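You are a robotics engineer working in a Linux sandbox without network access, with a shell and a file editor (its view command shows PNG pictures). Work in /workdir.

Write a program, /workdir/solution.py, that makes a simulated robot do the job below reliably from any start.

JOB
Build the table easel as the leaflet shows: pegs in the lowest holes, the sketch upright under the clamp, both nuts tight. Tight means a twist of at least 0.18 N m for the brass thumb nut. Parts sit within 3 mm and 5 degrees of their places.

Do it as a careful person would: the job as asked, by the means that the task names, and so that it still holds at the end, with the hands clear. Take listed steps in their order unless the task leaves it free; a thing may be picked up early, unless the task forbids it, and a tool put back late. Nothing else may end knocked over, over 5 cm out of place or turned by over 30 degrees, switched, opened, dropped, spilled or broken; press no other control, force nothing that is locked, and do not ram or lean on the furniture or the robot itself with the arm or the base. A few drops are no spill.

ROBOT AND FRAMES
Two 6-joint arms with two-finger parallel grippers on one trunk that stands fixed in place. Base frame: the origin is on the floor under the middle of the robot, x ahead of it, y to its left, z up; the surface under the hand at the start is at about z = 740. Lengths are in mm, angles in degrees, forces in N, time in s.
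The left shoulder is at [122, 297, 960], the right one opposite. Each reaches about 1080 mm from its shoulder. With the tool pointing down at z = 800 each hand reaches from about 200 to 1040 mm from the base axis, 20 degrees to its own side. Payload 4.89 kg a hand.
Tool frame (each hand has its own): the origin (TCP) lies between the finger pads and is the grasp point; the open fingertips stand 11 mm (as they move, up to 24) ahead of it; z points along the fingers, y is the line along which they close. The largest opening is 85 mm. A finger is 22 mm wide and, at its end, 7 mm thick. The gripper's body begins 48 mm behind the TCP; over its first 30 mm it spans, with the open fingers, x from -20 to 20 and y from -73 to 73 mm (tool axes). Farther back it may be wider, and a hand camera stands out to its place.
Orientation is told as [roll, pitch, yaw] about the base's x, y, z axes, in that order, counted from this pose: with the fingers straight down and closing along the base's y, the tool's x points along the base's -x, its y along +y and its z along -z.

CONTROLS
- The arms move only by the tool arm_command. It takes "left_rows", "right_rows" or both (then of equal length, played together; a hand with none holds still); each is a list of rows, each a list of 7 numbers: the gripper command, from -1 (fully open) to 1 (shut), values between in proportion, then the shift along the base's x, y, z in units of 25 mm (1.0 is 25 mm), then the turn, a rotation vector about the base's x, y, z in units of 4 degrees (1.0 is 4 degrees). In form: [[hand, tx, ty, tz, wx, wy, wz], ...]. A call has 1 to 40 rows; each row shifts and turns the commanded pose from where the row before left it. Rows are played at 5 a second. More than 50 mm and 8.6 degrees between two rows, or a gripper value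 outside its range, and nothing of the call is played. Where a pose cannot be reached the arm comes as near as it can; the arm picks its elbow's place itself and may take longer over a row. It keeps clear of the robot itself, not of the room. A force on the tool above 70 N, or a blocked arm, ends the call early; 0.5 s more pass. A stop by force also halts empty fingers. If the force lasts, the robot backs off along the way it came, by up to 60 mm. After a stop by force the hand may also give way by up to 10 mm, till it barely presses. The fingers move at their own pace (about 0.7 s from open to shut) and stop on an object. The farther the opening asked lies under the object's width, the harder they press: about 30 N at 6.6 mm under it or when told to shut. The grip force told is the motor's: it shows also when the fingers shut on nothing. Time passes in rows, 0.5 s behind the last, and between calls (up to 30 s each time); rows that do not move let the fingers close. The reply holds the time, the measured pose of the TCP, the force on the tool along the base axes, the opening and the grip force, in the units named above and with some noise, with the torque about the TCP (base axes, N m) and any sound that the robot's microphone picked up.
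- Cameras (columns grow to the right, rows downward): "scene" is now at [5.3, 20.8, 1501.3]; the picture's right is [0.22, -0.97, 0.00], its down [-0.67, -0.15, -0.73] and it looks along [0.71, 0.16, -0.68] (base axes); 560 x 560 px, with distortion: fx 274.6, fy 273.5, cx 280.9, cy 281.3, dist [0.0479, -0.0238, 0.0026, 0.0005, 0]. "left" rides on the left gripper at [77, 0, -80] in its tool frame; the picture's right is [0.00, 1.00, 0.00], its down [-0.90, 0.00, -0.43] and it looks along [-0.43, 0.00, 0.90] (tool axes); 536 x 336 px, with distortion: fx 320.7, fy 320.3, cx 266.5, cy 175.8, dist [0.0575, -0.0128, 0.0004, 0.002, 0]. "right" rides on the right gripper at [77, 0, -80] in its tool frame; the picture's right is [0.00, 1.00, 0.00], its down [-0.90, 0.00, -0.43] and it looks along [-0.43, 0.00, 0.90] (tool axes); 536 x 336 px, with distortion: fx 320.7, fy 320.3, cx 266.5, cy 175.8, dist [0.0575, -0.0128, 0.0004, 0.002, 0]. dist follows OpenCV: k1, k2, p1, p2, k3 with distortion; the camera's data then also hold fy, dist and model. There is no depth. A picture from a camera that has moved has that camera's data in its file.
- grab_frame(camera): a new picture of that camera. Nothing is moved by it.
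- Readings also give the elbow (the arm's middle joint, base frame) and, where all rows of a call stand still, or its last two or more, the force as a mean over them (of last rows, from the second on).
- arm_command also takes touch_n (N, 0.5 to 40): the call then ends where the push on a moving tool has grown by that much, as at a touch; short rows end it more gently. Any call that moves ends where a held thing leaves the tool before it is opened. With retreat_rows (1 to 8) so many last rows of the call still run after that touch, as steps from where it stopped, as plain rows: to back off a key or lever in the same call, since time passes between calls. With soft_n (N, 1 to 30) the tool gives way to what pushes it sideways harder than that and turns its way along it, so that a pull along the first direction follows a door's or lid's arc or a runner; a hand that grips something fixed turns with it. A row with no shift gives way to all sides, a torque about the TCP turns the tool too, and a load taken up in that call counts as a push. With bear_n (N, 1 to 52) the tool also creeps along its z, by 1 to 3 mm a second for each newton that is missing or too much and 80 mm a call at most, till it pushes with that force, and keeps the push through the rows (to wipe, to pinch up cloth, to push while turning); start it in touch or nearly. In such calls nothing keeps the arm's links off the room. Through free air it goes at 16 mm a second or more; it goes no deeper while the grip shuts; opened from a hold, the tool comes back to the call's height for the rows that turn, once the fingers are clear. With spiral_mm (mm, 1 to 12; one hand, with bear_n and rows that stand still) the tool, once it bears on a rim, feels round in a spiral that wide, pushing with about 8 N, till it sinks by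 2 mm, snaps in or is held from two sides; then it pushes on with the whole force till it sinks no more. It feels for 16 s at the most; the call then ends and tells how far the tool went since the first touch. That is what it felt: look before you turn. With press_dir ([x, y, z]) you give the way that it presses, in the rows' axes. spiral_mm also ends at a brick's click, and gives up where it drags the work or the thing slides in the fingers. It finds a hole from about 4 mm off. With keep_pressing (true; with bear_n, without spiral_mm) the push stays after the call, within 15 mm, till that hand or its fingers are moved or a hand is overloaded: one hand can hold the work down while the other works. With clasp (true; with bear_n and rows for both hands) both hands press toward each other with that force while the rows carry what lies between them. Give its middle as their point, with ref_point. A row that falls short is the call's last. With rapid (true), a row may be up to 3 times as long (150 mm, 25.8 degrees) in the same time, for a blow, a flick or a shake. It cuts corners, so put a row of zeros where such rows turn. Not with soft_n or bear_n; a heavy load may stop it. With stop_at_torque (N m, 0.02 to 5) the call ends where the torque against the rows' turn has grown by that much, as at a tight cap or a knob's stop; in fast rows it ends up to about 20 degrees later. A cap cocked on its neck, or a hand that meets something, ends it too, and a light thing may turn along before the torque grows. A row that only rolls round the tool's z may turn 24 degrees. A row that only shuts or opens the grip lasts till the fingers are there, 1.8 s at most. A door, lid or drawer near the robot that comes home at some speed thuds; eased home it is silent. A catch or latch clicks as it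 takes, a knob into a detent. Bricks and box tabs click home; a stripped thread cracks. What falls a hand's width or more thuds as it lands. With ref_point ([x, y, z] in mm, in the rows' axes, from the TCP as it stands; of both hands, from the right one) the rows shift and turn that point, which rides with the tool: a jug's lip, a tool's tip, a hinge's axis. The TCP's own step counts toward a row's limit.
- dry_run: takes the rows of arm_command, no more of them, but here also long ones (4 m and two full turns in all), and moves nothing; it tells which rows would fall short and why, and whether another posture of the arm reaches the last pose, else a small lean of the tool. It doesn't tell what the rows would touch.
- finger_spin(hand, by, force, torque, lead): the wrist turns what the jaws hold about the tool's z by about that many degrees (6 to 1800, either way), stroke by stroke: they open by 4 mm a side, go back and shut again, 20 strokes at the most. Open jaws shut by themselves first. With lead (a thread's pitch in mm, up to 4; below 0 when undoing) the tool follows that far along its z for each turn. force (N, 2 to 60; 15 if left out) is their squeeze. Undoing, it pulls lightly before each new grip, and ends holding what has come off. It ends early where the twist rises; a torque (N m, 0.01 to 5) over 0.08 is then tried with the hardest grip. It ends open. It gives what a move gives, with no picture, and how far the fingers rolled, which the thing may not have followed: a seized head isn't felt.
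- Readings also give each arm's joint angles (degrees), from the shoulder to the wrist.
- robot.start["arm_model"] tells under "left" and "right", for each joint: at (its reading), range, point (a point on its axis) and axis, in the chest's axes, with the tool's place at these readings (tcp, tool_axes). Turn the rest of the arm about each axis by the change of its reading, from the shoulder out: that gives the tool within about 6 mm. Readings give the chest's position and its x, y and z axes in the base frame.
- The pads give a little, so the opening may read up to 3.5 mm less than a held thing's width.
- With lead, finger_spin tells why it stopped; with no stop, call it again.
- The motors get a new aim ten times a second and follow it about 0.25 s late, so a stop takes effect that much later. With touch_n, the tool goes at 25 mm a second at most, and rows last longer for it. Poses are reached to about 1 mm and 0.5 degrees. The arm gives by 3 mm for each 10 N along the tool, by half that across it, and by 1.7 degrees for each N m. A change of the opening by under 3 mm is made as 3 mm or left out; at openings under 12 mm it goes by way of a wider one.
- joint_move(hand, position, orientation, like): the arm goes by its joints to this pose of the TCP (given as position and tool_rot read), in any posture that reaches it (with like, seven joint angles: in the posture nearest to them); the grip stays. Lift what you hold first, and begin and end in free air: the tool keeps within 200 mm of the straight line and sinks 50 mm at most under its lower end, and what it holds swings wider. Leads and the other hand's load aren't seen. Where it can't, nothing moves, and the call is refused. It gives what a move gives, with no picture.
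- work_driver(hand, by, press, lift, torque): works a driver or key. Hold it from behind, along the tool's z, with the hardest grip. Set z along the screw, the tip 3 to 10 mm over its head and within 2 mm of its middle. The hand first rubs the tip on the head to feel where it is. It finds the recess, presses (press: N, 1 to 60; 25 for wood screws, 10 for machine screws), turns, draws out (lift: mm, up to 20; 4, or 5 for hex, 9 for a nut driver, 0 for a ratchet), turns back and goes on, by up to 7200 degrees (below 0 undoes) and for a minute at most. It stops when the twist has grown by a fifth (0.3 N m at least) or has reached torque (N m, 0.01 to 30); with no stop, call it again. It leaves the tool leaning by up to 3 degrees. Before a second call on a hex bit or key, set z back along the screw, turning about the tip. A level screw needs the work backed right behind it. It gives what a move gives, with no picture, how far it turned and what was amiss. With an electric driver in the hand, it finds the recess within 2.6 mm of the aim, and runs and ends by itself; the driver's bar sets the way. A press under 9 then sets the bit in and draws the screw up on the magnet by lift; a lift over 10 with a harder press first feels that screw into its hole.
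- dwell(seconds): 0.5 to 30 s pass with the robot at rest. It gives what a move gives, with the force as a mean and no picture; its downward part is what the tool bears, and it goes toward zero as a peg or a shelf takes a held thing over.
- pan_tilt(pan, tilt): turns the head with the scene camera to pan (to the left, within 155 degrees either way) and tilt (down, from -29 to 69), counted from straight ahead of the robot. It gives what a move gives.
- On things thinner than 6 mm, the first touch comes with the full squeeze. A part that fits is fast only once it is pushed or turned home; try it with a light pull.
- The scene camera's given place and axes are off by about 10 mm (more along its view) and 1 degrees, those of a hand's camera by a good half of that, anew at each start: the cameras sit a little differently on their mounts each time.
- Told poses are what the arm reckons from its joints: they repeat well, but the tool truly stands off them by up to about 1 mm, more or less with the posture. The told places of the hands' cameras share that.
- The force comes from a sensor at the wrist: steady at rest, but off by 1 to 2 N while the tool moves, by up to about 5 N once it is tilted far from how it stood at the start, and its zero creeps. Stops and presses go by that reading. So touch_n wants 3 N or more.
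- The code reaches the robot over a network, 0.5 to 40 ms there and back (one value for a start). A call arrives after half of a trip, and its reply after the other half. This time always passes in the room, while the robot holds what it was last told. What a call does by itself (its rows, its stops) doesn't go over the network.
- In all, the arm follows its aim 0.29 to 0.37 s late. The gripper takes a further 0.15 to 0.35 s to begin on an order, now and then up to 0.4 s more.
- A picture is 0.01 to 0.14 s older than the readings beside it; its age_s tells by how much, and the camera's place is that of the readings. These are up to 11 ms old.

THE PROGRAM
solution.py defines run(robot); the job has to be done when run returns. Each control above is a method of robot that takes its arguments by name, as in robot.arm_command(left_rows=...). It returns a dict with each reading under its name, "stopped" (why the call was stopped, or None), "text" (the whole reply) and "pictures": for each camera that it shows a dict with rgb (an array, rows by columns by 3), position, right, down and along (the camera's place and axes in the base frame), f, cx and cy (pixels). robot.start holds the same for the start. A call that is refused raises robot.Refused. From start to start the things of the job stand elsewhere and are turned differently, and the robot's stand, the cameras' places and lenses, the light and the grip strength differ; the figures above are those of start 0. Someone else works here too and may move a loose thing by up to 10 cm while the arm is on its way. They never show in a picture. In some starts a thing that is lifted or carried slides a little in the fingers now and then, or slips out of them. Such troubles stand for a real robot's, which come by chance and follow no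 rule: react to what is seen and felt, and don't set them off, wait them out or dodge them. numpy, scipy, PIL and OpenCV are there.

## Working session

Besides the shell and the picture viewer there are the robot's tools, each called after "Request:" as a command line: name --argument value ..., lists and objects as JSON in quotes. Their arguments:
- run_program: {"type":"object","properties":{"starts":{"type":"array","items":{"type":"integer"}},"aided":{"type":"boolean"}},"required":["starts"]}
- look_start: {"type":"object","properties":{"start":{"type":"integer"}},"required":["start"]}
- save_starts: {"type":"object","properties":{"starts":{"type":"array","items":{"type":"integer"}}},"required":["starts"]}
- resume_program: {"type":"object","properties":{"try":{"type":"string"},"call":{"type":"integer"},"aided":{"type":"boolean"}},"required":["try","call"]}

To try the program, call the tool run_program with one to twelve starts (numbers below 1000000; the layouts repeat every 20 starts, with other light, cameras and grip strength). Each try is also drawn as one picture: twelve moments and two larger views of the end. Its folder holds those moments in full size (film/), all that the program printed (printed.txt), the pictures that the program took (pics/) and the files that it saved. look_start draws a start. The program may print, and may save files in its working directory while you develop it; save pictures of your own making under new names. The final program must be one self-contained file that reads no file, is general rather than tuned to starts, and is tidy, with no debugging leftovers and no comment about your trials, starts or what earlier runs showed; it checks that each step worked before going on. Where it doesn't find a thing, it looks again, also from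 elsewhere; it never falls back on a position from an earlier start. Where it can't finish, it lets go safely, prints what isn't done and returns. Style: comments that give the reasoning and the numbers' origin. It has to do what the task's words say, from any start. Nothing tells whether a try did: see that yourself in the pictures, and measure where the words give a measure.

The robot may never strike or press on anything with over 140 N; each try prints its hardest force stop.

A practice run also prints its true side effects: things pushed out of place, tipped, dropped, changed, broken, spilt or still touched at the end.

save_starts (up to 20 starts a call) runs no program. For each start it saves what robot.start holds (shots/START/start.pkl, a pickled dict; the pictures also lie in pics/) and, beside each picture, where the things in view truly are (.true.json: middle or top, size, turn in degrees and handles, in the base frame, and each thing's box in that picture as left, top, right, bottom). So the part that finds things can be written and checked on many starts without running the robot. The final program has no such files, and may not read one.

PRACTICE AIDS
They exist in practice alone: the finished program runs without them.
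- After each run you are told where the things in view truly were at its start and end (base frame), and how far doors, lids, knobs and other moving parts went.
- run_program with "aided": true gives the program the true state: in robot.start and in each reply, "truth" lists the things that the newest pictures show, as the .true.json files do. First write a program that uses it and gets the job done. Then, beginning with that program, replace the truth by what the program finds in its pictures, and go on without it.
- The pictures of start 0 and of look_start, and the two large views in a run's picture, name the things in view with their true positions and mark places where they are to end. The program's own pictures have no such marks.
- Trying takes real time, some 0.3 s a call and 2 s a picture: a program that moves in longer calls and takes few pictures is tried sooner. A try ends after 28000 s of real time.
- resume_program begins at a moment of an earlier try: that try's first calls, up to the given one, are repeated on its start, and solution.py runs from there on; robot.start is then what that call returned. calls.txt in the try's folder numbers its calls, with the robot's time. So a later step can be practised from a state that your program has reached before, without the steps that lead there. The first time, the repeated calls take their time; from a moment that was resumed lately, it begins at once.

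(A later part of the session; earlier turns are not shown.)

```bash
cd /workdir/dev; cat p8_hands.py
```

```text
# ---------------------------------------------------------------------------
# Taking things and setting them down.
# ---------------------------------------------------------------------------
HOVER = 55.0        # the hand stops this high over a grip, where its camera sees the thing
ENOUGH, AMPLE = 4.0, 14.0       # clearances: the least that is taken, and the most that counts


class Grip:
    """The tool's pose in a thing's frame.

    The fingers come down the floor's z and close along its y; their lowest corner ends at
    its origin. lean tips the hand about the closing line, above 0 with the camera up. cant
    tips it sideways, which gains 4 mm of reach a degree, but may leave the thing askew
    between the pads. cost says how much less the grip is liked, in mm of clearance.
    A grip that skims goes on down until the fingers touch what the thing lies on.
    """

    def __init__(self, floor, width, lean, cant, cost, skims=False):
        lean_lift, cant_lift = np.abs(np.sin(np.radians([lean, cant]))) * [11, width / 2 + 12]
        tips = floor @ shift(0, 0, lean_lift + cant_lift)
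        hand = DOWN @ ry(lean) @ shift(0, 0, -tip_reach(width))
        self.tool, self.entry = tips @ hand, tips @ rx(cant) @ hand
        self.width, self.cost, self.skims = width, cost, skims
        self.builds = cost < 10 and not cant    # the others only serve to lay a thing elsewhere


def all_round(step):
    return [rz(a) for a in range(0, 360, step)]


@functools.lru_cache(maxsize=None)
def grips(kind):
    """The fingertips stay 1.5 mm over what a thing lies on."""
    def plain(floor, width, cost=0, cants=(0, -8, 8), leans=(0, -18, 18, -35, 35)):
        return [(floor @ way, width, lean, cant, cost + abs(lean) / 8 + abs(cant) / 2)
                for way in all_round(180) for lean in leans for cant in cants]

    def along_post(z, half):
        return shift(0, half - 1.5, z) @ rx(90) @ rz(90)

    def aslant(z, width, angle, aside, depth):
        """At an angle to a round thing's axis, so that it can be given a quarter turn."""
        return [(shift(0, 0, z) @ ry(side * angle) @ shift(side * aside, 0, -depth), width, 0, 0, 10) for side in (-1, 1)]

    def by_end(length, y, z, roll, width):
        """At 45 degrees on the end of a board that lies rolled so, to stand it on the other."""
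        return [(shift(side * (length / 2 - 14), y, z) @ rx(-roll) @ rz(90 - 90 * side * np.sign(lean)), width, lean, 0, 10)
                for side in (-1, 1) for lean in (-45, 45)]

    table = {
        "base": plain(SOCKETS @ shift(0, 0, -29), 38, cants=[0]),
        # The hand leans towards the stud, so that it is above the foot when the upright
        # stands, and the camera sees the foot. The less it leans, the lower it must hold.
        "upright": [(rz(a) @ along_post(z, half), width, lean, 0, cost)
                    for a, half, width in ((0, 8, 22), (90, 11, 16))
                    for z, lean, cost in ((96, 52, 0), (82, 40, 1), (70, 28, 3))]
        + plain(along_post(120, 8), 22, 10) + plain(rz(90) @ along_post(120, 11), 16, 10),
        # Leaning, the hand is above the peg's axis at the hole, with the camera looking down on it.
        "peg": [(shift(6, 0, 23), 13.8, -22, 0, 0), (shift(5, 0, 22), 13.8, -40, 0, 3),
                (shift(0, 0, 24), 13.8, 0, 0, 10), (shift(-5, 0, 22), 13.8, 40, 0, 10)]
        # One that lies is taken by its head, or beside a wall by its two ends.
        + [(shift(5.6, 0, 29) @ ry(-90), 13.8, 50, 0, 4)] + plain(shift(5.4, 0, 32) @ ry(-90), 13.8, 10, [0])
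        + [(shift(5.4, y, 24) @ ry(-90) @ rz(a), 47.7, lean, 0, 14)
           for y, lean in ((-6, 0), (6, 0), (0, -25), (0, 25)) for a in (-90, 90)],
        # The hand cannot pass between the uprights, so it holds the ledge outside them.
        "ledge": [(shift(86 * side, -9, 1.5) @ rz(90 - 90 * side * np.sign(lean)), 50, lean, 0, cost)
                  for side in (-1, 1) for lean, cost in ((48, 0), (58, 2), (-38, 4))] + plain(shift(0, -9, 1.5), 50, 10)
        + by_end(200, -9, 13, 180, 50) + by_end(200, -6, 6, 90, 12) + by_end(200, -12, 8.7, -90, 17.4),
        "canvas": plain(shift(0, 0, CANVAS[2] - 35), CANVAS[1], cants=[0]),
        "clamp": plain(shift(0, -9, -3.5), 50) + by_end(164, -9, -3.5, 0, 50)
        + by_end(164, -9, 10.5, 180, 50) + by_end(164, -6, 3.3, 90, 17.4) + by_end(164, -12, 3.3, -90, 17.4),
        "rail": plain(shift(0, 0, 1.5), 24) + by_end(170, 0, 1.5, 0, 24) + by_end(170, -9, 6, 90, 12),
        # The fingers pass the washer on both sides of its ridge. Leaning, the pads take it
        # near their lower corners. On a flat top only the very corners get down to it.
        "washer": [(shift(0, 0, -3), 21, 0, 0, 0), (shift(-5, 0, -4), 21, 22, 0, 2), (shift(5, 0, -4), 21, -22, 0, 3),
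                   (shift(-5.8, 0, 1.3), 21, 58, 0, 9, True)],
        # A nut that has rolled up to a wall is taken by its faces.
        "nut": [(shift(0, 0, 2), 26.5, 0, 0, 0), (shift(0, 0, 2), 26.5, 25, 0, 10)]
        + aslant(9.75, 26.5, 45, 0, 4) + aslant(9.75, 26.5, 135, 8, 2.5) + plain(shift(8, 0, 9.75) @ ry(-90), 26.5, 10, [0], (0, -20, 20))
        + [(shift(10, 0, 7.5) @ ry(-90) @ rz(a), 15, lean, 0, 14) for a in (-90, 90) for lean in (0, -15, 15)],
        "cup": [(shift(0, 0, 16), 47, lean, 0, abs(lean) / 3) for lean in (0, -15, 15)]
        + [grip for angle in (45, 68, 90, 112, 135) for grip in aslant(28, 47, angle, 0, 10)],
    }
    return [Grip(way @ floor, *rest) for floor, *rest in table[kind] for way in likenesses(kind)]


def likenesses(kind):
    """The turns after which a thing is as before."""
    return all_round(15 if kind == "washer" else 30 if kind in ROUND else 180 if kind in ("upright", "rail") else 360)


def level(thing):
    """The thing's pose, turned level on the side that is lowest now."""
    ups = [(rest @ way)[2, :3] for rest in LOOKS[thing.kind][2] for way in likenesses(thing.kind)]
    return turn(swing(thing.pose[:3, :3] @ max(ups, key=lambda up: up @ thing.pose[2, :3]), Z)) @ thing.pose


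def quarter_turns(kind, pose):
    """The rests that bring an overturned part nearer to upright. A round one goes by way
    of its side, and a board by way of an end, as a finger would otherwise get under it."""
    if kind not in ("nut", "cup", "ledge", "clamp", "rail") or pose[2, 2] > 0.7:
        return []
    if pose[2, 2] < -0.5 or (kind not in ROUND and abs(pose[2, 0]) < 0.7):
        return [ry(90) @ way for way in (likenesses(kind) if kind in ROUND else all_round(180))]
    return [shift()]


Hold = collections.namedtuple("Hold", "merit arm grip opening place source", defaults=[None] * 3)


class Hands(Room):
    def __init__(self, robot):
        super().__init__(robot)
        self.latest = None      # the kind of thing that a hand last went for
        self.misses = collections.Counter()     # by arm and grip; one that has missed is liked less

    def park(self, arm):
        if gap(arm.aim, arm.rest)[0] > 20:
            self.travel(arm, arm.rest)

    def loose(self, kind=None):
        return [t for t in self.things if t.place is None and t.kind in ([kind] if kind else MOVABLE)]

    def holds(self, thing, pose, among=None, but=(), setting=False):
        """The ways to take a thing that rests at the pose, or for setting it down there, best
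        first; among: only these ways. Wide fingers forgive more, narrow ones fit in gaps."""
        found = []
        for arm in self.arms:
            obstacles = self.obstacles(arm, [thing, *but], [self.other(arm).rest])
            choice = [Hold(-g.cost, arm, g) for g in grips(thing.kind)] if among is None else among
            for hold in (h for h in choice if h.arm is arm):
                poses = [moved(pose @ (hold.grip.tool if setting else hold.grip.entry), (0, 0, dz)) for dz in (0, 25, HOVER)]
                if poses[0][2, 2] > -0.4 or self.room_along(arm, poses[:1], obstacles, hold.grip.width, close=True) < ENOUGH:
                    continue
                options = []
                for spare, cost in [(9, 0)] if hold.grip.skims else [(22, 0), (14, 2), (9, 5)]:
                    width = hold.grip.width + spare
                    room = self.room_along(arm, poses, obstacles, width, close=True, enough=ENOUGH)
                    if room >= ENOUGH:
                        options.append((min(room, AMPLE) - cost + self.ease(arm, poses[2]), width))
                    if room == -np.inf or room >= AMPLE:
                        break
                if options:
                    merit, width = max(options)
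                    merit += hold.merit - AMPLE - 4 * self.misses[arm, hold.grip]
                    found.append(hold._replace(merit=merit, opening=min(width, hold.opening or 85)))
        return sorted(found, key=lambda hold: -hold.merit)

    @staticmethod
    def ease(arm, T):
        """0 for a pose well inside the joints' ranges and on the arm's own side, else less."""
        return min(arm.slack(arm.posture(T)[0]) - 30, 0) / 6 + min(arm.sign * T[1, 3], 0) / 100

    def free_spots(self, thing, keep_off=(), rests=None):
        """Poses in which the thing could be set down, as it lies or in the given rests, with
        25 mm of bare table round it; those in easy reach and near to it come first."""
        here = thing.middle()
        rests = [figure(thing.kind, rest)[0] for rest in rests or [level(thing)]]
        taken = [t.footprint() for t in self.things if t is not thing] + list(keep_off)
        grid = sorted(itertools.product(range(420, 860, 30), range(-540, 570, 30)),
                      key=lambda p: abs(p[0] - 600) + 0.3 * abs(abs(p[1]) - 250) + 0.3 * np.hypot(*(p - here[:2])))
        offered = collections.defaultdict(list)     # a spot next to one that was no use is no use either
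        for (x, y), yaw in itertools.product(grid, (0, 180, 90, -90, 45, -45, 135, -135)):
            if all(np.hypot(x - u, y - v) > 80 for u, v in offered[yaw]):
                spots = [shift(x, y, self.table) @ rz(yaw) @ rest for rest in rests]
                patch = Thing(thing.kind, spots[0]).footprint(25)
                if inset(self.top, cv2.boxPoints(patch)).min() > 10 and not any(overlap(patch, t) for t in taken):
                    offered[yaw].append((x, y))
                    yield from spots

    def shift_to(self, thing, spots, wanted=None):
        """Move a thing to the first of the spots that a hand can take it to, and where
        wanted(pose) holds. A round one that is turned over may drop its last 4 mm."""
        first = self.holds(thing, thing.pose)
        for spot in itertools.islice(spots if first else (), 400):
            drop = 4 * (thing.kind in ROUND and spot[2, :3] @ thing.pose[2, :3] < 0.7)
            holds = self.holds(thing, moved(spot, (0, 0, drop)), first, setting=True)
            if holds and (wanted is None or wanted(spot)):
                self.take(thing, holds[0])
                if not self.set_down(holds[0].arm, spot):
                    raise Trouble("the %s met something on the way down" % thing.kind)
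                return True
        return False

    def sight(self, arm, thing):
        """Find a resting thing exactly in a new picture."""
        view = arm.look()
        move, edges = fit([view], [thing], shift(*thing.middle()), CLOSE_UP, self.solids([thing]), (14, 8, 4, 2.5))
        log("sight", thing.kind, untwist(inv(shift(*thing.middle())) @ move @ shift(*thing.middle())), edges)  #DEV
        shot("sight_" + thing.kind, view, [Thing(thing.kind, move @ thing.pose)], self.solids([thing]))  #DEV
        if edges < 0.5:
            raise Trouble("the %s is not where it was" % thing.kind)
        thing.pose = move @ thing.pose

    def take(self, thing, hold):
        arm, grip, self.latest = hold.arm, hold.grip, thing.kind
        log("take", thing.kind, arm.side, "merit %.1f cost %.1f opening %d" % (hold.merit, grip.cost, hold.opening))  #DEV
        self.misses[arm, grip] += 1     # until the thing is in the fingers
        self.park(self.other(arm))
        arm.opening = hold.opening
        self.travel(arm, moved(thing.pose @ grip.entry, (0, 0, HOVER)))
        self.sight(arm, thing)
        target = thing.pose @ grip.entry
        arm.way_out = moved(target, (0, 0, HOVER))
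        arm.play(between(arm.aim, moved(target, (0, 0, HOVER - 5))) + between(arm.way_out, target, 5)[1:], touch_n=5)
        if grip.skims and not arm.reply["stopped"]:
            arm.line(moved(target, (0, 0, -5)), 0.5, touch_n=3)
        log("  down", untwist(inv(target) @ arm.pose), arm.force, arm.reply["stopped"], extra(arm))  #DEV
        off = untwist(inv(target) @ arm.pose)
        if np.linalg.norm(off[:3]) > 3.5 + grip.skims:
            raise Trouble("the fingers met something on the way down to the " + thing.kind)
        # The full squeeze would shoot a washer out from between the pads' corners.
        arm.jaws(grip.width - 3 if grip.skims else 0)
        log("  shut", untwist(inv(target) @ arm.pose), arm.width, arm.squeeze, arm.force)  #DEV
        if not -3.5 < arm.width - grip.width < (0.8 if grip.builds else 2.5) or arm.squeeze < 8:
            arm.jaws(hold.opening)
            raise Trouble("the fingers did not close on the " + thing.kind)
        # The pads centre and square the thing; only a miss in their own plane remains.
        arm.gripped = thing.held = inv(grip.tool @ twist(off * [1, 0, 1, 0, 1, 0]))
        arm.load, arm.hold = thing, hold._replace(source=thing.pose)
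        self.misses[arm, grip] -= 1
        if arm.line(arm.way_out, 12):
            raise Trouble("the %s did not come up" % thing.kind)
        arm.way_out = None

    def in_hand(self, arm, view):
        """Measure how the load lies between the pads, and return the share of its edges met.
        The camera sees the pads' plane edge-on, so it tells the load's tilt to 2 degrees only
        and its depth to 1.5 mm. The grip tells more, as the load rested level at a known
        height, unless the picture shows that it has slid."""
        thing = arm.load
        if arm.width < arm.hold.grip.width - 3.5 or arm.squeeze < 3:
            arm.lost = True
            raise Trouble("the %s has slipped out of the fingers" % thing.kind)
        screens = self.solids([thing])
        up = (arm.gripped @ inv(arm.hold.source))[:3, 2]
        pads = arm.pose @ shift(0, 0, 12) @ ry(np.degrees(np.arctan2(up[0], up[2])))
        gripped = arm.pose @ arm.gripped

        def trial(sigma, x=0, z=0, tilt=0):
            pose = pads @ shift(x, 0, z) @ ry(tilt) @ inv(pads) @ gripped
            move, edges = fit([view], [Thing(thing.kind, pose)], pads, sigma, screens, (12, 6, 3, 2.5))
            return edges, move @ pose

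        def likelihood(found):
            """A long slide or a tilt needs more proof than a short one, and one against gravity most."""
            move = found[1] @ inv(gripped)
            slide = apply(move, pads[:3, 3]) - pads[:3, 3]
            return found[0] - 0.005 * np.linalg.norm(slide) - 0.01 * gap(shift(), move)[1] \
                - 0.02 * max(min(slide[2], slide @ pads[:3, 2]), 0)

        edges, pose = trial((1.5, 0.3, 0.25, 0.1, 0.08, 0.2))
        log("  in hand", untwist(inv(pads) @ pose @ inv(gripped) @ pads), edges)  #DEV
        if edges < 0.8:
            starts = [(x, 0) for x in (-12, -6, 6, 12)] + [(0, z) for z in (-18, -12, -6, 0, 6)]
            found = [trial((3, 0.3, 3, 0.2, 0.1, 0.2), *start) for start in starts]
            # A peg and an upright point away from the camera, and the canvas shows one edge only.
            if thing.kind not in ("peg", "upright", "canvas"):
                found += [trial((3, 0.3, 3, 0.2, 3.7, 0.2), 0, z, tilt) for z in (-12, -6, 0) for tilt in (-8, 0, 8)]
            slid = max(found, key=likelihood)
            log("  loose", untwist(inv(pads) @ slid[1] @ inv(gripped) @ pads)[[0, 2, 4]], slid[0], likelihood(slid))  #DEV
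            if likelihood(slid) > max(edges + 0.12, 0.42):
                log("  SLID")  #DEV
                edges, pose = slid
                arm.gripped = inv(arm.pose) @ pose
        thing.held = inv(arm.pose) @ pose
        return edges

    def let_go(self, arm, way_out, spare=12):
        arm.jaws(arm.hold.grip.width + spare)
        self.solids()
        arm.load.held = None
        arm.load, arm.way_out = None, way_out
        arm.back_out()

    def set_down(self, arm, spot, doubt=False):
        """Lower the load until it touches; returns False, with the load still held, if that
        is too high. Where it is in doubt or not seen, it may hang up to 25 mm lower."""
        thing = arm.load
        self.travel(arm, moved(spot @ inv(thing.held), (0, 0, HOVER - 15)))
        early = 25 if self.in_hand(arm, arm.look()) < 0.3 or doubt else 6
        heights = [*range(32, early, -4), *range(early, -7, -1)]
        target = spot @ inv(thing.held)
        arm.way_out = moved(target, (0, 0, HOVER))
        arm.play(between(arm.aim, moved(target, (0, 0, 36)), 8) + [moved(target, (0, 0, dz)) for dz in heights], touch_n=4)
        log("  set down", arm.pose[:3, 3] - target[:3, 3], arm.force, arm.reply["stopped"])  #DEV
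        if arm.pose[2, 3] > target[2, 3] + early:
            arm.back_out()
            return False
        self.let_go(arm, arm.way_out)
        thing.pose = spot
        return True


def overlap(a, b):
    return cv2.rotatedRectangleIntersection(a, b)[0] > 0
```

```bash
cd /workdir/dev; cat t_turn.py; cat t_plan.py; cat build.py; cat sm.sh
```

```text
import sys
A=sys.argv[1:]; exec(open('t_mc.py').read().replace("__name__=='__main__'","0"))
exec(open('z_turn.py').read())
for i in map(int,A):
    r=FakeRobot(i); r.rows=0; r.w=0; W=Sim(r); W.note=''; DEV['W']=W; restore(W,pickle.load(open(runs[i]+'/state_02.pkl','rb')))
    for a in W.arms: a.pose=a.aim=a.rest
    TURN['done']=False; log=g['log']=lambda *a: print('  ',*a) if a[0]=='LAID' else None; t0=time.time()
    try: prepare(W)
    except Trouble as e: print('  ',e)
    W.note=''
    try:
        _prep(W)
        for k,p in STEPS: W.build(k,p)
    except Trouble as e: W.note+=' !!!! '+str(e)
    print(W.note,'%.0fs'%(time.time()-t0),flush=True)
# kinematic rehearsal of the whole job on the surveyed layouts
from offline import *
import time,traceback
g=load('x_dev.py'); globals().update(g); DEV['shots']=False; g['extra']=lambda a:''
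def play(self,poses,**o):
    if o.get('touch_n')==3: return
    if poses: self.aim=self.pose=poses[-1]
    self.width=self.hold.grip.width if self.load else self.opening
    self.robot.rows+=len(poses)
Arm.play=play; Arm.look=lambda s:None
def jaws(self,o):
    self.opening=o; self.width=max(o,self.robot.w); self.squeeze=30
Arm.jaws=jaws
class Sim(Job):
    def sight(s,arm,thing): pass
    def guard_allows(s,*a): return True
    def in_hand(s,arm,v): return 1
    def take(s,thing,hold):
        hold.arm.robot.w=hold.grip.width; s.note+=' %s:%s%.0f'%(thing.kind[:3],hold.arm.side[0].upper(),hold.merit); Job.take(s,thing,hold)
    def set_down(s,arm,spot,doubt=False):
        t=arm.load; s.note+='>(%d,%d)'%tuple(spot[:2,3]); return Job.set_down(s,arm,spot)
    def seat(s,arm):
        turned=arm.hold.place; t=arm.load; f=FITTINGS[t.kind]; goal=s.base.pose@turned
        s.travel(arm,s.station(goal,inv(t.held),f,f.looks[0]))
        if t.kind=='peg': h=s.other(arm); s.brace(h,goal,inv(t.held)); h.line(h.way_out)
        arm.line(goal@shift(0,0,f.stop)@inv(t.held)); s.let_go(arm,arm.aim@shift(0,0,-50)); t.place=EASEL@inv(FEET)@turned if t.kind=='upright' else turned; t.pose=s.base.pose@t.place; s.park(s.other(arm))
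V='-v' in sys.argv
g['log']=print if V else lambda *a:setattr(W,'note',W.note+' ~') if a[0]=='  route' else None
for s in [int(a) for a in sys.argv[1:] if a!='-v']:
    t0=time.time(); r=FakeRobot(s); r.rows=0; W=Sim(r); W.note=''; lay=pickle.load(open(f'lay{s}.pkl','rb')); W.top=lay['top']
    W.things=[Thing(k,T) for k,T in lay['things'] if k not in('nut','washer')]; W.base=W.things[0]; W.base.place=shift(); W.base.pose=moved(W.base.pose,(0,0,740-W.base.pose[2,3])); W.table=740.
    B=[t for t in W.things if t.kind=='block'][0]
    if B.pose[1,0]>0: B.pose=B.pose@rz(180)
    B.pose=moved(B.pose,(0,0,W.table-B.pose[2,3]))
    W.things+=[Thing(k,B.pose@T) for k in('nut','washer') for T in SEATS[k]]
    for t in W.things:
        low=t.outline()[:,2].min()-W.table
        if abs(low)<5.5: t.pose=moved(t.pose,(0,0,-low))
    try:
        W.place_base(); W.note+=' base(%d,%d,%d)'%(*W.base.pose[:2,3],heading(W.base.pose[:3,0])+90)
        W.prepare(); W.note+=' |'
        for k,p in STEPS: W.build(k,p)
    except Trouble as e: W.note+='  !!!! '+str(e)
    print(s,W.note,'rows',r.rows,'%.0fs'%(time.time()-t0),flush=True)
# build.py [final] [strict] [stop=N] [resume=TRY:STEP] [extra files]
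import sys,glob,pickle,base64
src=''.join(open(p).read() for p in sorted(glob.glob('/workdir/dev/p[0-9]*_*.py')))
args=sys.argv[1:]; kv=dict(a.split('=') for a in args if '=' in a)
if 'final' in args: src=''.join(l for l in src.splitlines(True) if not l.rstrip().endswith('#DEV'))
else:
    res=None
    if 'resume' in kv:
        t,k=kv['resume'].split(':'); raw=open(f'/workdir/runs/{t}/state_{int(k):02d}.pkl','rb').read(); res=base64.b64encode(raw).decode()
        tm=pickle.loads(raw)['time']; calls=[l.split() for l in open(f'/workdir/runs/{t}/calls.txt')]
        print('resume at call',[c for c in calls if abs(float(c[1])-tm)<.16],tm)
    src+='\n\n'+open('/workdir/dev/x_dev.py').read()+f'\nSTRICT={"strict" in args}\nSTOP={kv.get("stop",99)}\nRESUME={res!r}\n'
    for e in args:
        if e.endswith('.py'): src+='\n\n'+open('/workdir/dev/'+e).read()
open('/workdir/solution.py','w').write(src)
print(len(src.splitlines()),'lines')
#!/bin/bash
# summary of a batch: troubles and retries
for d in /workdir/runs/$1_start*; do echo "${d##*start}: $(grep -h 'TROUBLE\|AGAIN\|  route\|poked' $d/log.txt | cut -c1-90 | sed 's/TROUBLE //; s/  */ /g' | tr '\n' ';' | cut -c1-400) stuck $(grep -c ' stuck ' $d/log.txt) spiral $(grep -c ' spiral ' $d/log.txt)"; done
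```

```bash
cd /workdir/dev; cat p6_room.py; cat p5_arm.py
```

```text
# ---------------------------------------------------------------------------
# What stands where, and ways for an arm between those things.
# ---------------------------------------------------------------------------
class Thing:
    def __init__(self, kind, pose, shape=None):
        self.kind, self.pose = kind, pose
        self.shape = shape or SHAPES[kind]
        self.held = None        # its pose in the tool frame while it is carried
        self.place = None       # its pose in the base's frame once it is built in
        self.turned = 0         # of a nut: how far it is screwed on, in degrees

    def solids(self):
        return placed(self.shape, self.pose)

    def hull(self):
        """Points on its solids' edges, in its own frame, at most 15 mm apart."""
        points = []
        for pose, half in self.shape.solids:
            grid = [np.linspace(-h, h, 2 + int(h / 7.5)) for h in half]
            cloud = np.array(list(itertools.product(*grid)))
            points.append(apply(pose, cloud[(np.abs(cloud) > half - 1e-6).sum(1) >= 2]))
        return np.vstack(points)

    def outline(self):
        return np.vstack([corners(*solid) for solid in self.solids()])

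    def middle(self):
        return (self.outline().min(0) + self.outline().max(0)) / 2

    def footprint(self, border=0):
        centre, size, angle = cv2.minAreaRect(self.outline()[:, :2].astype(np.float32))
        return centre, (size[0] + 2 * border, size[1] + 2 * border), angle


class Obstacles:
    """Boxes, balls and the table top, for measuring how near an arm comes to them."""

    def __init__(self, solids, balls, table):
        solids = solids + [(shift(0, 0, table - 100), np.array([2000.0, 2000.0, 100.0]))]
        back = np.array([inv(pose) for pose, _ in solids])
        self.axes, self.origins = back[:, :3, :3].reshape(-1, 3).T, back[:, :3, 3].ravel()
        self.half = np.ravel([half for _, half in solids])
        self.balls = np.reshape(balls, (-1, 4))

    def gaps(self, balls):
        out = (np.abs(balls[:, :3] @ self.axes + self.origins) - self.half).reshape(len(balls), -1, 3)
        to_boxes = np.sqrt((np.maximum(out, 0) ** 2).sum(2).min(1))
        to_balls = (cdist(balls[:, :3], self.balls[:, :3]) - self.balls[:, 3]).min(1, initial=np.inf)
        return np.minimum(to_boxes, to_balls) - balls[:, 3]


def detour(arm, start, goal, free):
    """The poses of a winding way, or None. From both ends, trees of free steps of the joints
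    grow towards random postures and towards each other, until they meet."""
    ends = [arm.posture(T)[0] for T in (start, goal)]
    trees, chance = [[[q]] for q in ends], np.random.default_rng(0)
    levers = np.array([16, 16, 10, 5, 5, 5])    # the most that a degree of each joint moves the hand, in mm

    def grow(tree, target):
        way = min(tree, key=lambda way: np.abs(way[-1] - target) @ levers)
        for q in np.linspace(way[-1], target, 2 + int(np.abs(way[-1] - target) @ levers / 32)):
            if not free(arm.tool_at(q)):
                break
            way = way + [q]
            tree.append(way)
        return way

    for first in (0, 1) * 200:
        one = grow(trees[first], chance.uniform(np.min(ends, 0) - 40, np.max(ends, 0) + 40))
        two = grow(trees[1 - first], one[-1])
        if np.allclose(one[-1], two[-1]):
            return [arm.tool_at(q) for q in (two + one[::-1] if first else one + two[::-1])] + [goal]
    return None


class Room:
    def __init__(self, robot):
        self.arms = [Arm(robot, "left"), Arm(robot, "right")]
        self.table = 740.0      # as the task tells it, until the cameras have measured it
        self.top = None         # the table top's outline
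        self.things = []

    def other(self, arm):
        return self.arms[arm is self.arms[0]]

    def solids(self, but=()):
        """The boxes of all things; those in a hand are first moved to where it is now."""
        for arm in self.arms:
            if arm.load:
                arm.load.pose = arm.pose @ arm.load.held
        return [s for t in self.things if t not in but for s in t.solids()]

    def obstacles(self, arm, but=(), other_at=None):
        """All that is in an arm's way, with the other arm where it is, or at the given poses."""
        other, balls = self.other(arm), []
        for pose in other_at or [other.pose]:
            posture = other.posture(pose)
            if posture:     # with 6 mm for the doubt in the arms' model
                balls += [b + [0, 0, 0, 6] for b in other.balls(pose, other.width, posture[1]) if b[3] > 7.5]
        return Obstacles(self.solids([arm.load, *but]), balls, self.table)

    def clearances(self, arm, poses, obstacles, width=None, load=None, close=False):
        """Yields the clearance at each pose; -inf where the arm cannot follow.
        load: points that ride along, in the tool frame. close: the fingertips are meant to
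        come near and their place is well known, so their clearance counts four times."""
        last = None
        for T in poses:
            posture = arm.posture(T)
            # A jump of 60 degrees between neighbouring poses means a way across a joint's stop.
            if posture is None or arm.slack(posture[0]) < 3 or (last is not None and np.abs(posture[0] - last).max() > 60):
                yield -np.inf
                return
            last = posture[0]
            # Empty fingers take up to 1.5 s, or 300 mm of the way, to come to a new opening.
            settled = arm.load is None and np.linalg.norm((T - arm.aim)[:3, 3]) > 300
            balls = arm.balls(T, max(arm.opening, 0 if settled else arm.width) if width is None else width, posture[1])
            if load is not None:
                balls = np.vstack([balls, np.c_[apply(T, load), np.zeros(len(load))]])
            yield (obstacles.gaps(balls) * np.where(close & (balls[:, 3] < 9), 4, 1)).min()

    def room_along(self, *way, enough=-np.inf, **options):
        """The least of the clearances, or the first that is not enough."""
        least = np.inf
        for room in self.clearances(*way, **options):
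            least = min(least, room)
            if least < enough:
                break
        return least

    def route(self, arm, goal, start=None):
        """Poses that lead to the goal clear of everything: straight if that is free, else
        lifted, else by way of the open air in front of the arm's shoulder, else by a detour."""
        start = arm.aim if start is None else start
        obstacles = self.obstacles(arm)
        load = None if arm.load is None else apply(arm.load.held, arm.load.hull())
        ends = [self.room_along(arm, [T], obstacles, load=load) for T in (start, goal)]
        if ends[1] <= 0:
            return None
        if ends[0] == -np.inf:      # screwing or backing off may leave a joint at its stop
            nearby = (moved(start @ rz(roll), (-back, 0, 0)) for back in (0, 12, 25, 40) for roll in (0, -8, 8))
            clear = next((T for T in nearby if self.room_along(arm, [T], obstacles, load=load) > 0), None)
            poses = None if clear is None else self.route(arm, goal, clear)
            return poses and between(start, clear) + poses

        def raised(T):
            return [T, T @ shift(0, 0, -70)] + [moved(T, (0, 0, dz)) for dz in (60, 130, 210, 300) if T[2, 3] + dz < self.table + 520]

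        hubs = [None]
        for x, y, z in ((520, 250, 400), (520, 0, 420), (480, 380, 250), (650, 250, 480), (400, 200, 300)):
            for T in (start, goal, DOWN):
                hubs.append(T.copy())
                hubs[-1][:3, 3] = x, arm.sign * y, self.table + z
        ways = [[T for T in (start, a, hub, b, goal) if T is not None]
                for a in raised(start) for b in raised(goal) for hub in hubs]
        ways.sort(key=lambda w: np.linalg.norm(np.diff([T[:3, 3] for T in w], axis=0), axis=1).sum() + 150 * len(w))
        legs = {}

        def need(T, margin, gain):
            """25 mm is kept in the open. At an end and straight above it, nearly what the end
            itself has will do; any way aside has to gain room as it goes."""
            return min(margin, *(room - 2 + gain * np.hypot(*(T - end)[:2, 3]) for end, room in zip((start, goal), ends)))

        def leg(A, B, *rule):
            key = A.tobytes(), B.tobytes(), rule
            if key not in legs:
                legs[key] = [] if np.allclose(A, B) else None
                for spin in (0, 1, -1) if legs[key] is None else ():
                    poses = [A] + between(A, B, 20, 6, spin)
                    if all(room >= need(T, *rule) for T, room in zip(poses, self.clearances(arm, poses, obstacles, load=load))):
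                        legs[key] = between(A, B, 40, 8, spin)
                        break
            return legs[key]

        for rule in ((25, 0.25), (10, 0.05)):
            log("  route", rule) if rule[0] < 25 else 0  #DEV
            for way in ways:
                poses = []
                for A, B in zip(way, way[1:]):
                    part = leg(A, B, *rule)
                    if part is None:
                        break
                    poses += part + part[-1:]       # a row's rest keeps the corner from being cut
                else:
                    return poses or [goal]
        log("  route detour")  #DEV
        # The trunk reaches to x = 200, and the hand keeps well ahead of it.
        return detour(arm, start, goal, lambda T: T[0, 3] > 350 and self.room_along(arm, [T], obstacles, load=load) >= need(T, 20, 0.1))

    def guard_allows(self, arm, poses, busy):
        """Whether the robot's own guard, which keeps the arms wider apart than their shapes
        need, lets one arm go through the poses and then the other through the busy ones."""
        other = self.other(arm)
        poses = [moved(poses[0], (0, 150 * arm.sign, 150))] + poses
        reply = arm.robot.dry_run(**{arm.side + "_rows": arm.rows(poses + poses[-1:] * len(busy)),
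                                     other.side + "_rows": other.rows([other.aim] * len(poses) + busy)})
        log("  guard", reply["text"][:150])  #DEV
        return not any(key.endswith("would fall short") for key in reply)

    def travel(self, arm, goal):
        poses = self.route(arm, goal)
        if poses is None:
            raise Trouble("no free way for the %s arm" % arm.side)
        stopped = arm.play(poses)
        if stopped:
            raise Trouble("the %s arm stopped on its way: %s" % (arm.side, stopped))
        # A stop or a press leaves the robot's own aim unknown by some mm. In free air the
        # pose shows it again, to the 1 mm and 0.5 degrees within which poses are reached.
        off, askew = gap(arm.aim, arm.pose)
        log("  arrived", off, askew)  #DEV
        if off > 1.2 or askew > 0.5:
            arm.aim = arm.pose


# ---------------------------------------------------------------------------
# One arm: its kinematics, the room it takes, and its moves.
# ---------------------------------------------------------------------------
DOWN = np.diag([-1.0, 1.0, -1.0, 1.0])      # the tool at roll = pitch = yaw = 0
CAMERA = shift(77, 0, -80)                  # the hand camera's mount in the tool frame
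CAMERA[:3, :3] = np.array([Y, unit((-0.903, 0, -0.43)), unit((-0.43, 0, 0.903))]).T


class Trouble(Exception):
    """A step did not work out; the text says how."""


def tip_reach(width):
    """How far the fingertips stand ahead of the TCP: 11 mm open, 24 mm nearly shut,
    swinging on 57 mm links in between."""
    return 24 - 57 + np.sqrt(57 ** 2 - (width / 2 - 6.3) ** 2)


def finger_boxes(width):
    """Pad, finger and knuckle on each side, as boxes in the tool frame."""
    tip, y = tip_reach(width), width / 2
    return [(shift(0, side * (y + dy), tip + dz), np.array(half)) for side in (-1, 1)
            for dy, dz, half in ((3.7, -19, (11, 3.7, 19)), (10, -22, (8, 4, 17)), (16, -53, (18, 16, 18)))]


def pad_shape(width):
    """The edges of the finger pads' inner faces, short of their rounded corners."""
    s, tip = Shape(), tip_reach(width)
    for side in (-1, 1):
        y = side * (width / 2 + 0.1)
        for x in (-11, 11):
            s.edge((x, y, tip - 32), (x, y, tip - 4), -side * Y, step=1.5)
        s.edge((-8, y, tip + 0.2), (8, y, tip + 0.2), -side * Y, step=1.5)
        # The camera sees the finger's end where its rounded corner turns away.
        s.edge((11, y + side * 1.0, tip - 3), (11, y + side * 6.2, tip - 3), X, step=0.5)
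    return s


@functools.lru_cache(maxsize=64)
def hand_balls(width):
    """The gripper as balls (x, y, z, radius) in the tool frame."""
    tip, y = tip_reach(width), width / 2
    balls = [(0, 0, -68, 22), (0, 0, -108, 40), (0, 0, -140, 42), (0, 0, -185, 42),   # body and flange
             (-42, 0, -88, 17), (-42, 0, -106, 17), (55, 0, -100, 10), (81, 0, -89, 20)]  # boxes, camera
    for side in (-1, 1):
        balls += [(x, side * (y + 3.5), tip - back, 3.5) for x in (-7.5, 0, 7.5) for back in (3.5, 12, 22)]
        balls += [(0, side * (y + 8), tip - 14, 7), (0, side * (y + 8), tip - 26, 8), (0, side * 25, -68, 21)]
        for x in (-7, 7):
            balls += [(x, side * (y + 14), tip - 46, 12), (x, side * (38 + 0.28 * width), -50 - 0.1 * width, 12),
                      (x, side * (46 + 0.17 * width), -66 - 0.12 * width, 12)]
    return np.array(balls)


def between(A, B, step=25.0, angle=7.0, spin=0):
    """Poses from A (left out) to B: the TCP goes straight, the tool's axis swings the short
    way, and the tool rolls about that axis, by spin whole turns more than it must."""
    tilt = swing(A[:3, 2], B[:3, 2])
    roll = heading((inv(turn(tilt) @ A) @ B)[:3, 0]) + 360 * spin
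    n = max(1, int(np.ceil(max(gap(A, B)[0] / step, np.linalg.norm([*tilt, roll]) / angle))))
    poses = []
    for t in np.arange(1, n + 1) / n:
        T = turn(tilt * t) @ A @ rz(roll * t)
        T[:3, 3] = (1 - t) * A[:3, 3] + t * B[:3, 3]
        poses.append(T)
    return poses


def angle_about(axis, a, b):
    a, b = a - axis * (a @ axis), b - axis * (b @ axis)
    return np.degrees(np.arctan2(axis @ np.cross(a, b), a @ b))


class Arm:
    def __init__(self, robot, side):
        self.robot, self.side = robot, side
        self.sign = 1 if side == "left" else -1
        model = robot.start["arm_model"][side]
        chest = shift(*robot.start["chest position"])
        chest[:3, :3] = np.array(robot.start["chest axes"]).T
        used = [0, 1, 3, 4, 5, 6]       # the model's third joint is a fixed dummy
        self.at = np.array(model["at"])[used]
        self.range = np.array(model["range"], float)[used]
        self.range[2, 0] += 10          # near a straight elbow, the model's 6 mm of doubt matter
        self.points = apply(chest, np.array(model["point"])[used])
        self.axes = unit(np.array(model["axis"])[used] @ chest[:3, :3].T)
        self.tool = shift(*model["tcp"])
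        self.tool[:3, :3] = np.array(model["tool_axes"]).T
        self.tool = chest @ self.tool
        self.mount = CAMERA             # the camera's pose in the tool frame, until it is measured
        self.teal = None                # the tints of the table top in this camera
        self.opening = 85.0             # as asked for
        self.rest = shift(470, 460 * self.sign, 1160) @ DOWN    # where it waits, clear of the work
        self.load = self.hold = None    # the thing in the fingers, and how it was taken
        self.gripped = None             # its pose in the tool frame, going by the grip alone
        self.lost = False               # whether it has slipped out
        self.way_out = None             # in close quarters: the pose to back straight out to
        self.read(robot.start)
        self.aim = self.pose

    def read(self, reply):
        self.reply = reply
        heard(self)  #DEV
        self.pose = Rotation.from_euler("xyz", reply[self.side + "_tool_rot"], degrees=True).as_rotvec(degrees=True)
        self.pose = shift(*reply[self.side + "_position"]) @ turn(self.pose) @ DOWN
        self.force = np.array(reply.get(self.side + "_mean force", reply[self.side + "_contact_force"]), float)
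        self.torque = np.array(reply[self.side + "_ft_torque"], float)
        self.width = float(reply[self.side + "_width"])
        self.squeeze = float(reply[self.side + "_gripper_force"])
        return reply

    def posture(self, T):
        """Joint angles for a tool pose, with the elbow and wrist bent as at the start, and
        the points along the arm; None where the pose is out of reach."""
        up, lift, _, _, cross, roll = self.axes
        p = self.points
        wrist0 = p[5] + roll * ((p[4] - p[5]) @ roll)       # where the last two axes meet
        wrist = apply(T @ inv(self.tool), wrist0)
        offset, out = (wrist0 - p[0]) @ lift, (wrist - p[0])[:2]
        if np.linalg.norm(out) < abs(offset) + 80:
            return None
        pan = (heading(out) + np.degrees(np.arccos(offset / np.linalg.norm(out))) - heading(lift)) * up[2]
        swivel = shift(*p[0]) @ turn(up * pan) @ shift(*-p[0])
        T, wrist = inv(swivel) @ T, apply(inv(swivel), wrist)
        z0, z = self.tool[:3, 2], T[:3, 2]
        if abs(z @ lift) > 0.94:        # within 20 degrees of the wrist's singular pose
            return None
        pitch = angle_about(lift, np.cross(lift, z0), np.cross(lift, z))
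        tilt = turn(lift * pitch)
        bend = angle_about(cross, z0, tilt[:3, :3].T @ z)
        spin = angle_about(roll, self.tool[:3, 0], (tilt @ turn(cross * bend))[:3, :3].T @ T[:3, 0])
        fore_end = wrist + apply(tilt, p[3] - wrist0)
        upper, fore, span = (v - lift * (v @ lift) for v in (p[2] - p[1], p[3] - p[2], fore_end - p[1]))
        a, b, c = (np.linalg.norm(v) for v in (upper, fore, span))
        if not abs(a - b) < c < a + b:
            return None
        elbow = np.degrees(np.arccos((c * c - a * a - b * b) / (2 * a * b))) - angle_about(lift, upper, fore)
        shoulder = angle_about(lift, upper + apply(turn(lift * elbow), fore), span)
        change = np.array([pan, shoulder, elbow, (pitch - shoulder - elbow) * (self.axes[3] @ lift), bend, spin])
        middle = self.range.mean(1)
        q = middle + wrap(self.at + change - middle)
        knee = p[1] + apply(turn(lift * shoulder), p[2] - p[1])
        chain = [knee + lift * ((p[3] - p[2]) @ lift), fore_end, wrist + apply(tilt, p[4] - wrist0), wrist]
        return q, apply(swivel, chain)

    def tool_at(self, q):
        T = self.tool
        for point, axis, angle in zip(self.points[::-1], self.axes[::-1], (q - self.at)[::-1]):
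            T = shift(*point) @ turn(axis * angle) @ shift(*-point) @ T
        return T

    def slack(self, q):
        """Degrees left to the nearest joint stop."""
        return min((q - self.range[:, 0]).min(), (self.range[:, 1] - q).min())

    def balls(self, T, width, chain):
        """Hand, wrist and forearm as balls in the base frame. The forearm's end is 64 mm in
        radius and the wrist's links 46 mm; each gets the model's 6 mm of doubt on top."""
        hand = hand_balls(width)
        links = [np.c_[np.linspace(a, b, len(radii)), radii]
                 for a, b, radii in zip(chain, chain[1:], ([70] * 10, (70, 64, 52, 52), (52, 52, 52)))]
        return np.vstack([np.c_[apply(T, hand[:, :3]), hand[:, 3]]] + links)

    def rows(self, poses):
        rows, last = [], self.aim
        for T in poses:
            rows.append([1 - self.opening / 42.5, *(T[:3, 3] - last[:3, 3]) / 25, *rotvec_of(T @ inv(last)) / 4])
            last = T
        return [[float(v) for v in row] for row in rows]

    def play(self, poses, **options):
        """Run through the poses; returns why the arm stopped early, or None."""
        for i in range(0, len(poses), 40):
            chunk = poses[i:i + 40]
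            reply = self.read(self.robot.arm_command(**{self.side + "_rows": self.rows(chunk)}, **options))
            self.aim = chunk[-1]
            # A push bends the arm by up to 0.3 mm a newton; any more is a shortfall.
            off, askew = gap(self.aim, self.pose)
            short = off > 6 + 0.35 * np.linalg.norm(self.force) or askew > 4
            if reply["stopped"] or short or "bear_n" in options:
                self.aim = self.pose
            if self.load and "left the tool" in str(reply["stopped"]):
                self.lost = True
                raise Trouble("the %s has slipped out of the fingers" % self.load.kind)
            if reply["stopped"] or (short and "bear_n" not in options):
                return reply["stopped"] or "the arm fell short"
        return None

    def line(self, T, step=25.0, rest=0, **options):
        """Go straight to T, then stand for some rows, which gives a mean force."""
        return self.play(between(self.aim, T, step) + [T] * rest, **options)

    def settle(self, T):
        """Go to T and take out the millimetre by which the arm stops off its aim."""
        aim = T
        for _ in range(4):
            stopped = self.line(aim, 5, rest=1)
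            miss = T[:3, 3] - self.pose[:3, 3]
            if stopped or not 0.3 < np.linalg.norm(miss) < 3:
                break
            aim = moved(aim, miss)
        return stopped

    def back_out(self):
        if self.way_out is not None:
            self.line(self.way_out, 12)
            self.way_out = None

    def jaws(self, opening):
        self.opening = float(np.clip(opening, 0, 85))
        self.play([self.aim] * 3)

    def look(self):
        return keep(View(self.robot.grab_frame(camera=self.side)["pictures"][self.side], self))  #DEV
        return View(self.robot.grab_frame(camera=self.side)["pictures"][self.side], self)
```

```bash
cd /workdir/dev; python3 - <<'E'
s=open('z_turn.py').read()
s=s.replace("""    th=W.loose(small[:3])[0]
""","""    th=W.loose(small[:3])[0]
    if th.kind=='nut': lay(W,th,[shift()])
""")
open('z_turn.py','w').write(s)
E
(timeout 560 python3 t_plan.py 0 1 2 3 4 5 6 7 8 9 > /tmp/tp_a.txt 2>&1 &) ; timeout 560 python3 t_plan.py 10 11 12 13 14 15 16 17 18 19 > /tmp/tp_b.txt 2>&1; cut -c1-260 /tmp/tp_a.txt /tmp/tp_b.txt
```

```text
0  bas:L0>(655,110) base(655,110,-10) | upr:L-0 upr:L-3 peg:L-8 peg:R-1 led:L0 can:R-4 cla:L0 rai:L0 was:L-5 was:R-6 nut:L-2 nut:L-4 cup:L-5 rows 1135 21s
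1  upr:L-2>(690,212) peg:R0>(629,-210) bas:L-2>(665,0) base(665,0,0) | upr:L-2 upr:L0 peg:L-4 peg:R-3 led:L0 can:R-3 cla:L-1 rai:L-8 was:R-7 was:R-5 nut:R-12>(629,240) nut:L-2 nut:R-2 cup:R-5 rows 1354 31s
2  cup:R-1>(599,-269) peg:L-0>(630,150) bas:R-2>(615,-50) base(615,-50,0) | upr:L-1 upr:L0 peg:L-2 peg:R-3 led:L0 can:R-1 cla:L-0 rai:L-1 was:R-5 was:R-3 nut:R-2 nut:R0 cup:R-5 rows 1265 24s
3  bas:L0>(595,0) base(595,0,0) | upr:L-1 upr:L0 peg:L-3 peg:R-2 led:L-4 can:R0 cla:L0 rai:L0 was:R-6 was:R-3 nut:R-3 nut:R0 cup:R-5 rows 1122 24s
4  cup:R-2>(660,-360) bas:L-4>(665,100) base(665,100,0) | upr:L0 upr:L0 peg:L-6 peg:L-5 ~>(629,300) ~ peg:R-5 led:L-10>(698,417) led:L0 can:R-5 cla:L0 rai:L-4 was:L-6 was:R-7 nut:R0>(629,-239) nut:L-3 nut:R0>(629,-239) nut:L-6 cup:R-5 rows 1537 44s
5  upr:L-8>(774,458) bas:L-4>(585,130) base(585,130,10) | upr:L0 upr:L0 peg:L-4 peg:R-3 led:L0 can:R-2 cla:L0 rai:L0 was:L-6 was:R-6 nut:L-2 nut:L-2 cup:R-6 rows 1212 25s
6  cup:R-0>(600,-480) bas:L-2>(615,0) base(615,0,0) | upr:L-1 upr:L0 peg:L-6 peg:R-3 led:L0 can:R0 cla:L-5 rai:L0 was:R-6 was:R-3 nut:R-5 nut:R0 cup:R-5 rows 1211 35s
7  bas:R0>(605,-50) base(605,-50,0) | upr:L-2 upr:L-2 peg:L-3 peg:R-3 led:L0 can:R0 cla:L-0 rai:L-1 was:R-4 was:R-3 nut:R-1 nut:R0 cup:R-5 rows 1132 30s
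8  bas:R0>(635,-50) base(635,-50,0) | upr:L-1 upr:L-1 peg:L-3 peg:R-3 led:R-10 can:R0 cla:L-1 rai:L-3 was:R-5 was:R-3 nut:R-3 nut:R0 cup:R-5 rows 1133 23s
9  bas:L0>(615,120) base(615,120,20) | upr:L0 upr:L-1 peg:L-0 peg:R-7 led:L-12>(608,447) led:L0 can:R-8 cla:L0 rai:L0 was:L-6 was:L-6 nut:L-2 nut:L-8 cup:R-5 rows 1189 29s
10  cup:R0>(600,-359) peg:R-1>(570,-179) bas:R-6>(595,80) base(595,80,0) | upr:L-4 upr:L-19>(599,272) upr:L-1 peg:L-5 peg:R-2 led:L0 can:R-1 cla:L0 rai:L0 was:R-7 was:R-4 nut:L-6 nut:R-1 cup:R-5 rows 1293 29s
11  upr:L-9>(628,392) cup:R-1>(539,-209) bas:L-5>(595,120) base(595,120,0) | upr:L0 upr:L0 peg:L-4 peg:R-2 led:L0 can:R-1 cla:L0 rai:L0 was:L-6 was:R-6 nut:L-2 nut:R-3 cup:R-5 rows 1317 25s
12  cup:L0>(600,510) bas:L0>(605,0) base(605,0,0) | upr:L-1 upr:L-3 peg:L-3 peg:R-3 led:L-6>(606,323) led:L0 can:R0 cla:L0 rai:L0 was:R-6 was:R-3 nut:R-4 nut:R0 cup:L-6 rows 1245 28s
13  cup:R0>(600,-389) bas:L0>(615,30) base(615,30,0) | upr:L-0 upr:L-1 peg:L-6 peg:R-2 led:L0 can:R-1 cla:L0 rai:L0 was:R-6 was:R-3 nut:R-14>(600,270) nut:L0 nut:R-0 cup:R-5 rows 1271 29s
14  bas:L-0>(595,-50) base(595,-50,0) | upr:L-3 upr:L-3 peg:L-11 peg:R-3 led:L0 can:R0 cla:L-0 rai:L-0 was:R-4 was:R-3 nut:R-0 nut:R0 cup:R-5 rows 1113 32s
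15  bas:L0>(595,130) base(595,130,10) | upr:L0 upr:L-0 peg:L-5 peg:L-9>(600,-300) peg:R-3 led:L0 can:R-3 cla:L0 rai:L-2 was:L-6 was:R-6 nut:L-2 nut:L-6 cup:R-5 rows 1227 32s
16  bas:L0>(565,80) base(565,80,20) | upr:L-1 upr:L-1 peg:L-0 peg:R-6 led:L-4 can:R-2 cla:L-2 rai:L0 was:L-6 was:R-5 nut:L-4 nut:R-2 cup:R-5 rows 1130 23s
17  upr:L-0>(607,182) bas:R0>(595,-20) base(595,-20,0) | upr:L-1 upr:L0 peg:L-4 peg:R-3 led:L-0 can:R0 cla:L-0 rai:L-0 was:R-5 was:R-3 nut:R-2 nut:R0 cup:R-5 rows 1204 26s
18  peg:R-0>(599,-150) bas:L0>(595,80) base(595,80,10) | upr:L0 upr:L0 peg:L-2 peg:R-3 led:L0 can:R-1 cla:L0 rai:L0 was:R-8 was:R-6 nut:L-5 nut:R-3 cup:R-5 rows 1210 42s
19  base(618,76,6) | upr:L0 upr:L-1 peg:L-2 peg:R-3 led:L0 can:R-1 cla:L0 rai:L0 was:L-5 was:R-5 nut:L-2 nut:L-3 cup:R-5 rows 1060 24s
```

```bash
cd /workdir/dev; (timeout 400 python3 t_turn.py 0 1 2 > /tmp/tt_a.txt 2>&1 &) ; timeout 400 python3 t_turn.py 3 4 5 > /tmp/tt_b.txt 2>&1; sleep 20; cut -c1-330 /tmp/tt_a.txt /tmp/tt_b.txt; python3 build.py z_turn.py
```

```text
turning clamp [90.  0.  0.] nutside cup side
   LAID clamp True [717.3  360.   821.41] [-1.  0.  0.]
   LAID clamp True [717.3  420.   764.41] [0. 1. 0.]
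   LAID cup True [ 660.  -240.   761.7] [-1.    0.    0.06]
   LAID nut True [ 600.   -330.    746.91] [0. 0. 1.]
   LAID nut False [ 600.   -330.    746.91] [0. 0. 1.]
   parts were laid down overturned
 upr:L-0 upr:L-3 peg:L-8 peg:R-1 led:L0 can:R-4 cla:L-10>(609,324) cla:L-6 rai:L0 was:L-5 was:R-6 nut:L-2 nut:R0>(510,-330) nut:L-6 cup:L-23>(660,-240) cup:R-5 24s
turning clamp [180.   0.   0.] nutflip cup flip
   LAID clamp True [627.3  480.   822.08] [-1.  0.  0.]
   LAID clamp True [720.   540.   748.78] [ 0.  0. -1.]
   LAID cup True [ 660.   -270.    762.36] [-1.    0.    0.06]
   LAID cup True [ 660.   -270.    764.98] [ 0.  0. -1.]
   LAID nut True [ 630.   -330.    747.58] [0. 0. 1.]
   LAID nut False [ 630.   -330.    747.58] [0. 0. 1.]
   parts were laid down overturned
 upr:L-2 upr:L0 peg:L-4 peg:R-3 led:L0 can:R-3 cla:L-11>(624,279) cla:L-6 rai:L-8 was:R-7 was:R-5 nut:R-14>(630,210) nut:L-2 nut:R-2 cup:R-10>(635,-300) cup:R-10>(660,-300) cup:R-5 23s
turning clamp [180.   0.   0.] pegwall cup side
   LAID clamp True [600.  482.7 821.9] [-1.  0.  0.]
   LAID clamp True [660.  510.  748.6] [ 0.  0. -1.]
   LAID cup True [ 600.   -300.    762.18] [-1.    0.    0.06]
   LAID peg True [ 591.8  -360.    746.45] [-1.  0.  0.]
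   LAID peg True [556.22  79.55 746.45] [-1.  0.  0.]
   parts were laid down overturned
 upr:L-1 upr:L0 peg:L-6 peg:L-14>(632,239) peg:R-10 led:L0 can:R-1 cla:L-12>(594,279) cla:L-6 rai:L-1 was:R-5 was:R-3 nut:R-2 nut:R0 cup:R-10>(600,-245) cup:R-11>(600,-270) cup:R-5 25s
turning rail [90.  0.  0.] pegwall cup flip
   LAID rail True [660.   240.   824.99] [-1.  0.  0.]
   LAID rail True [630.   540.   751.99] [0. 1. 0.]
   LAID cup True [ 600.   -420.    762.27] [-1.    0.    0.06]
   LAID cup True [ 600.   -420.    764.89] [ 0.  0. -1.]
   LAID peg True [660.   231.8  746.54] [-1.  0.  0.]
   LAID peg True [535.81 128.59 746.54] [-1.  0.  0.]
   parts were laid down overturned
 upr:L-1 upr:L0 peg:L-6 peg:L-14>(632,240) peg:R-10 led:L-4 can:R-0 cla:L0 rai:L-12>(594,270) rai:L-4 was:R-6 was:R-3 nut:R-3 nut:R0 cup:R-15>(575,-420) cup:R-11>(600,-420) cup:R-5 24s
turning clamp [90.  0.  0.] pegwall cup flip
   LAID clamp True [627.3  390.   822.32] [-1.  0.  0.]
   LAID clamp True [627.3  450.   765.32] [0. 1. 0.]
   LAID cup True [ 660.  -360.   762.6] [-1.    0.    0.06]
   LAID cup True [ 660.   -360.    765.22] [ 0.  0. -1.]
   LAID peg True [ 630.   -248.2   746.87] [-1.  0.  0.]
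   LAID peg True [608.25 277.13 746.87] [-1.  0.  0.]
   parts were laid down overturned
 upr:L-2 upr:R-3 peg:L-8 peg:L-17>(629,-272) peg:R-15 led:L0 can:R-6 cla:L-10>(624,369) cla:L-6 rai:L-4 was:L-6 was:L-6 nut:L-14>(660,359) nut:L0 nut:R-18>(660,359) nut:L-1 cup:L-22>(635,-360) cup:R-10>(660,-360) cup:R-6 27s
turning clamp [-90.  -0.  -0.] nutside cup flip
   LAID clamp True [632.7  480.   821.72] [-1.  0.  0.]
   LAID clamp True [537.3  480.   764.72] [ 0. -1.  0.]
   LAID cup True [ 630. -300.  762.] [-0.5   0.86  0.06]
   LAID cup True [ 630.   -300.    764.62] [ 0.  0. -1.]
   LAID nut True [ 600.   -360.    747.22] [0. 0. 1.]
   LAID nut False [ 600.   -360.    747.22] [0. 0. 1.]
   parts were laid down overturned
 upr:L0 cla:L-10>(636,540) upr:L-3 peg:L-4 peg:R-3 led:L-12 can:R-2 cla:L-10>(594,351) cla:L-6 rai:L0 was:L-6 was:R-6 nut:L-2 nut:R0>(570,-269) nut:L-3 cup:R-11>(575,-300) cup:R-11>(600,-300) cup:R-5 25s
2352 lines
```

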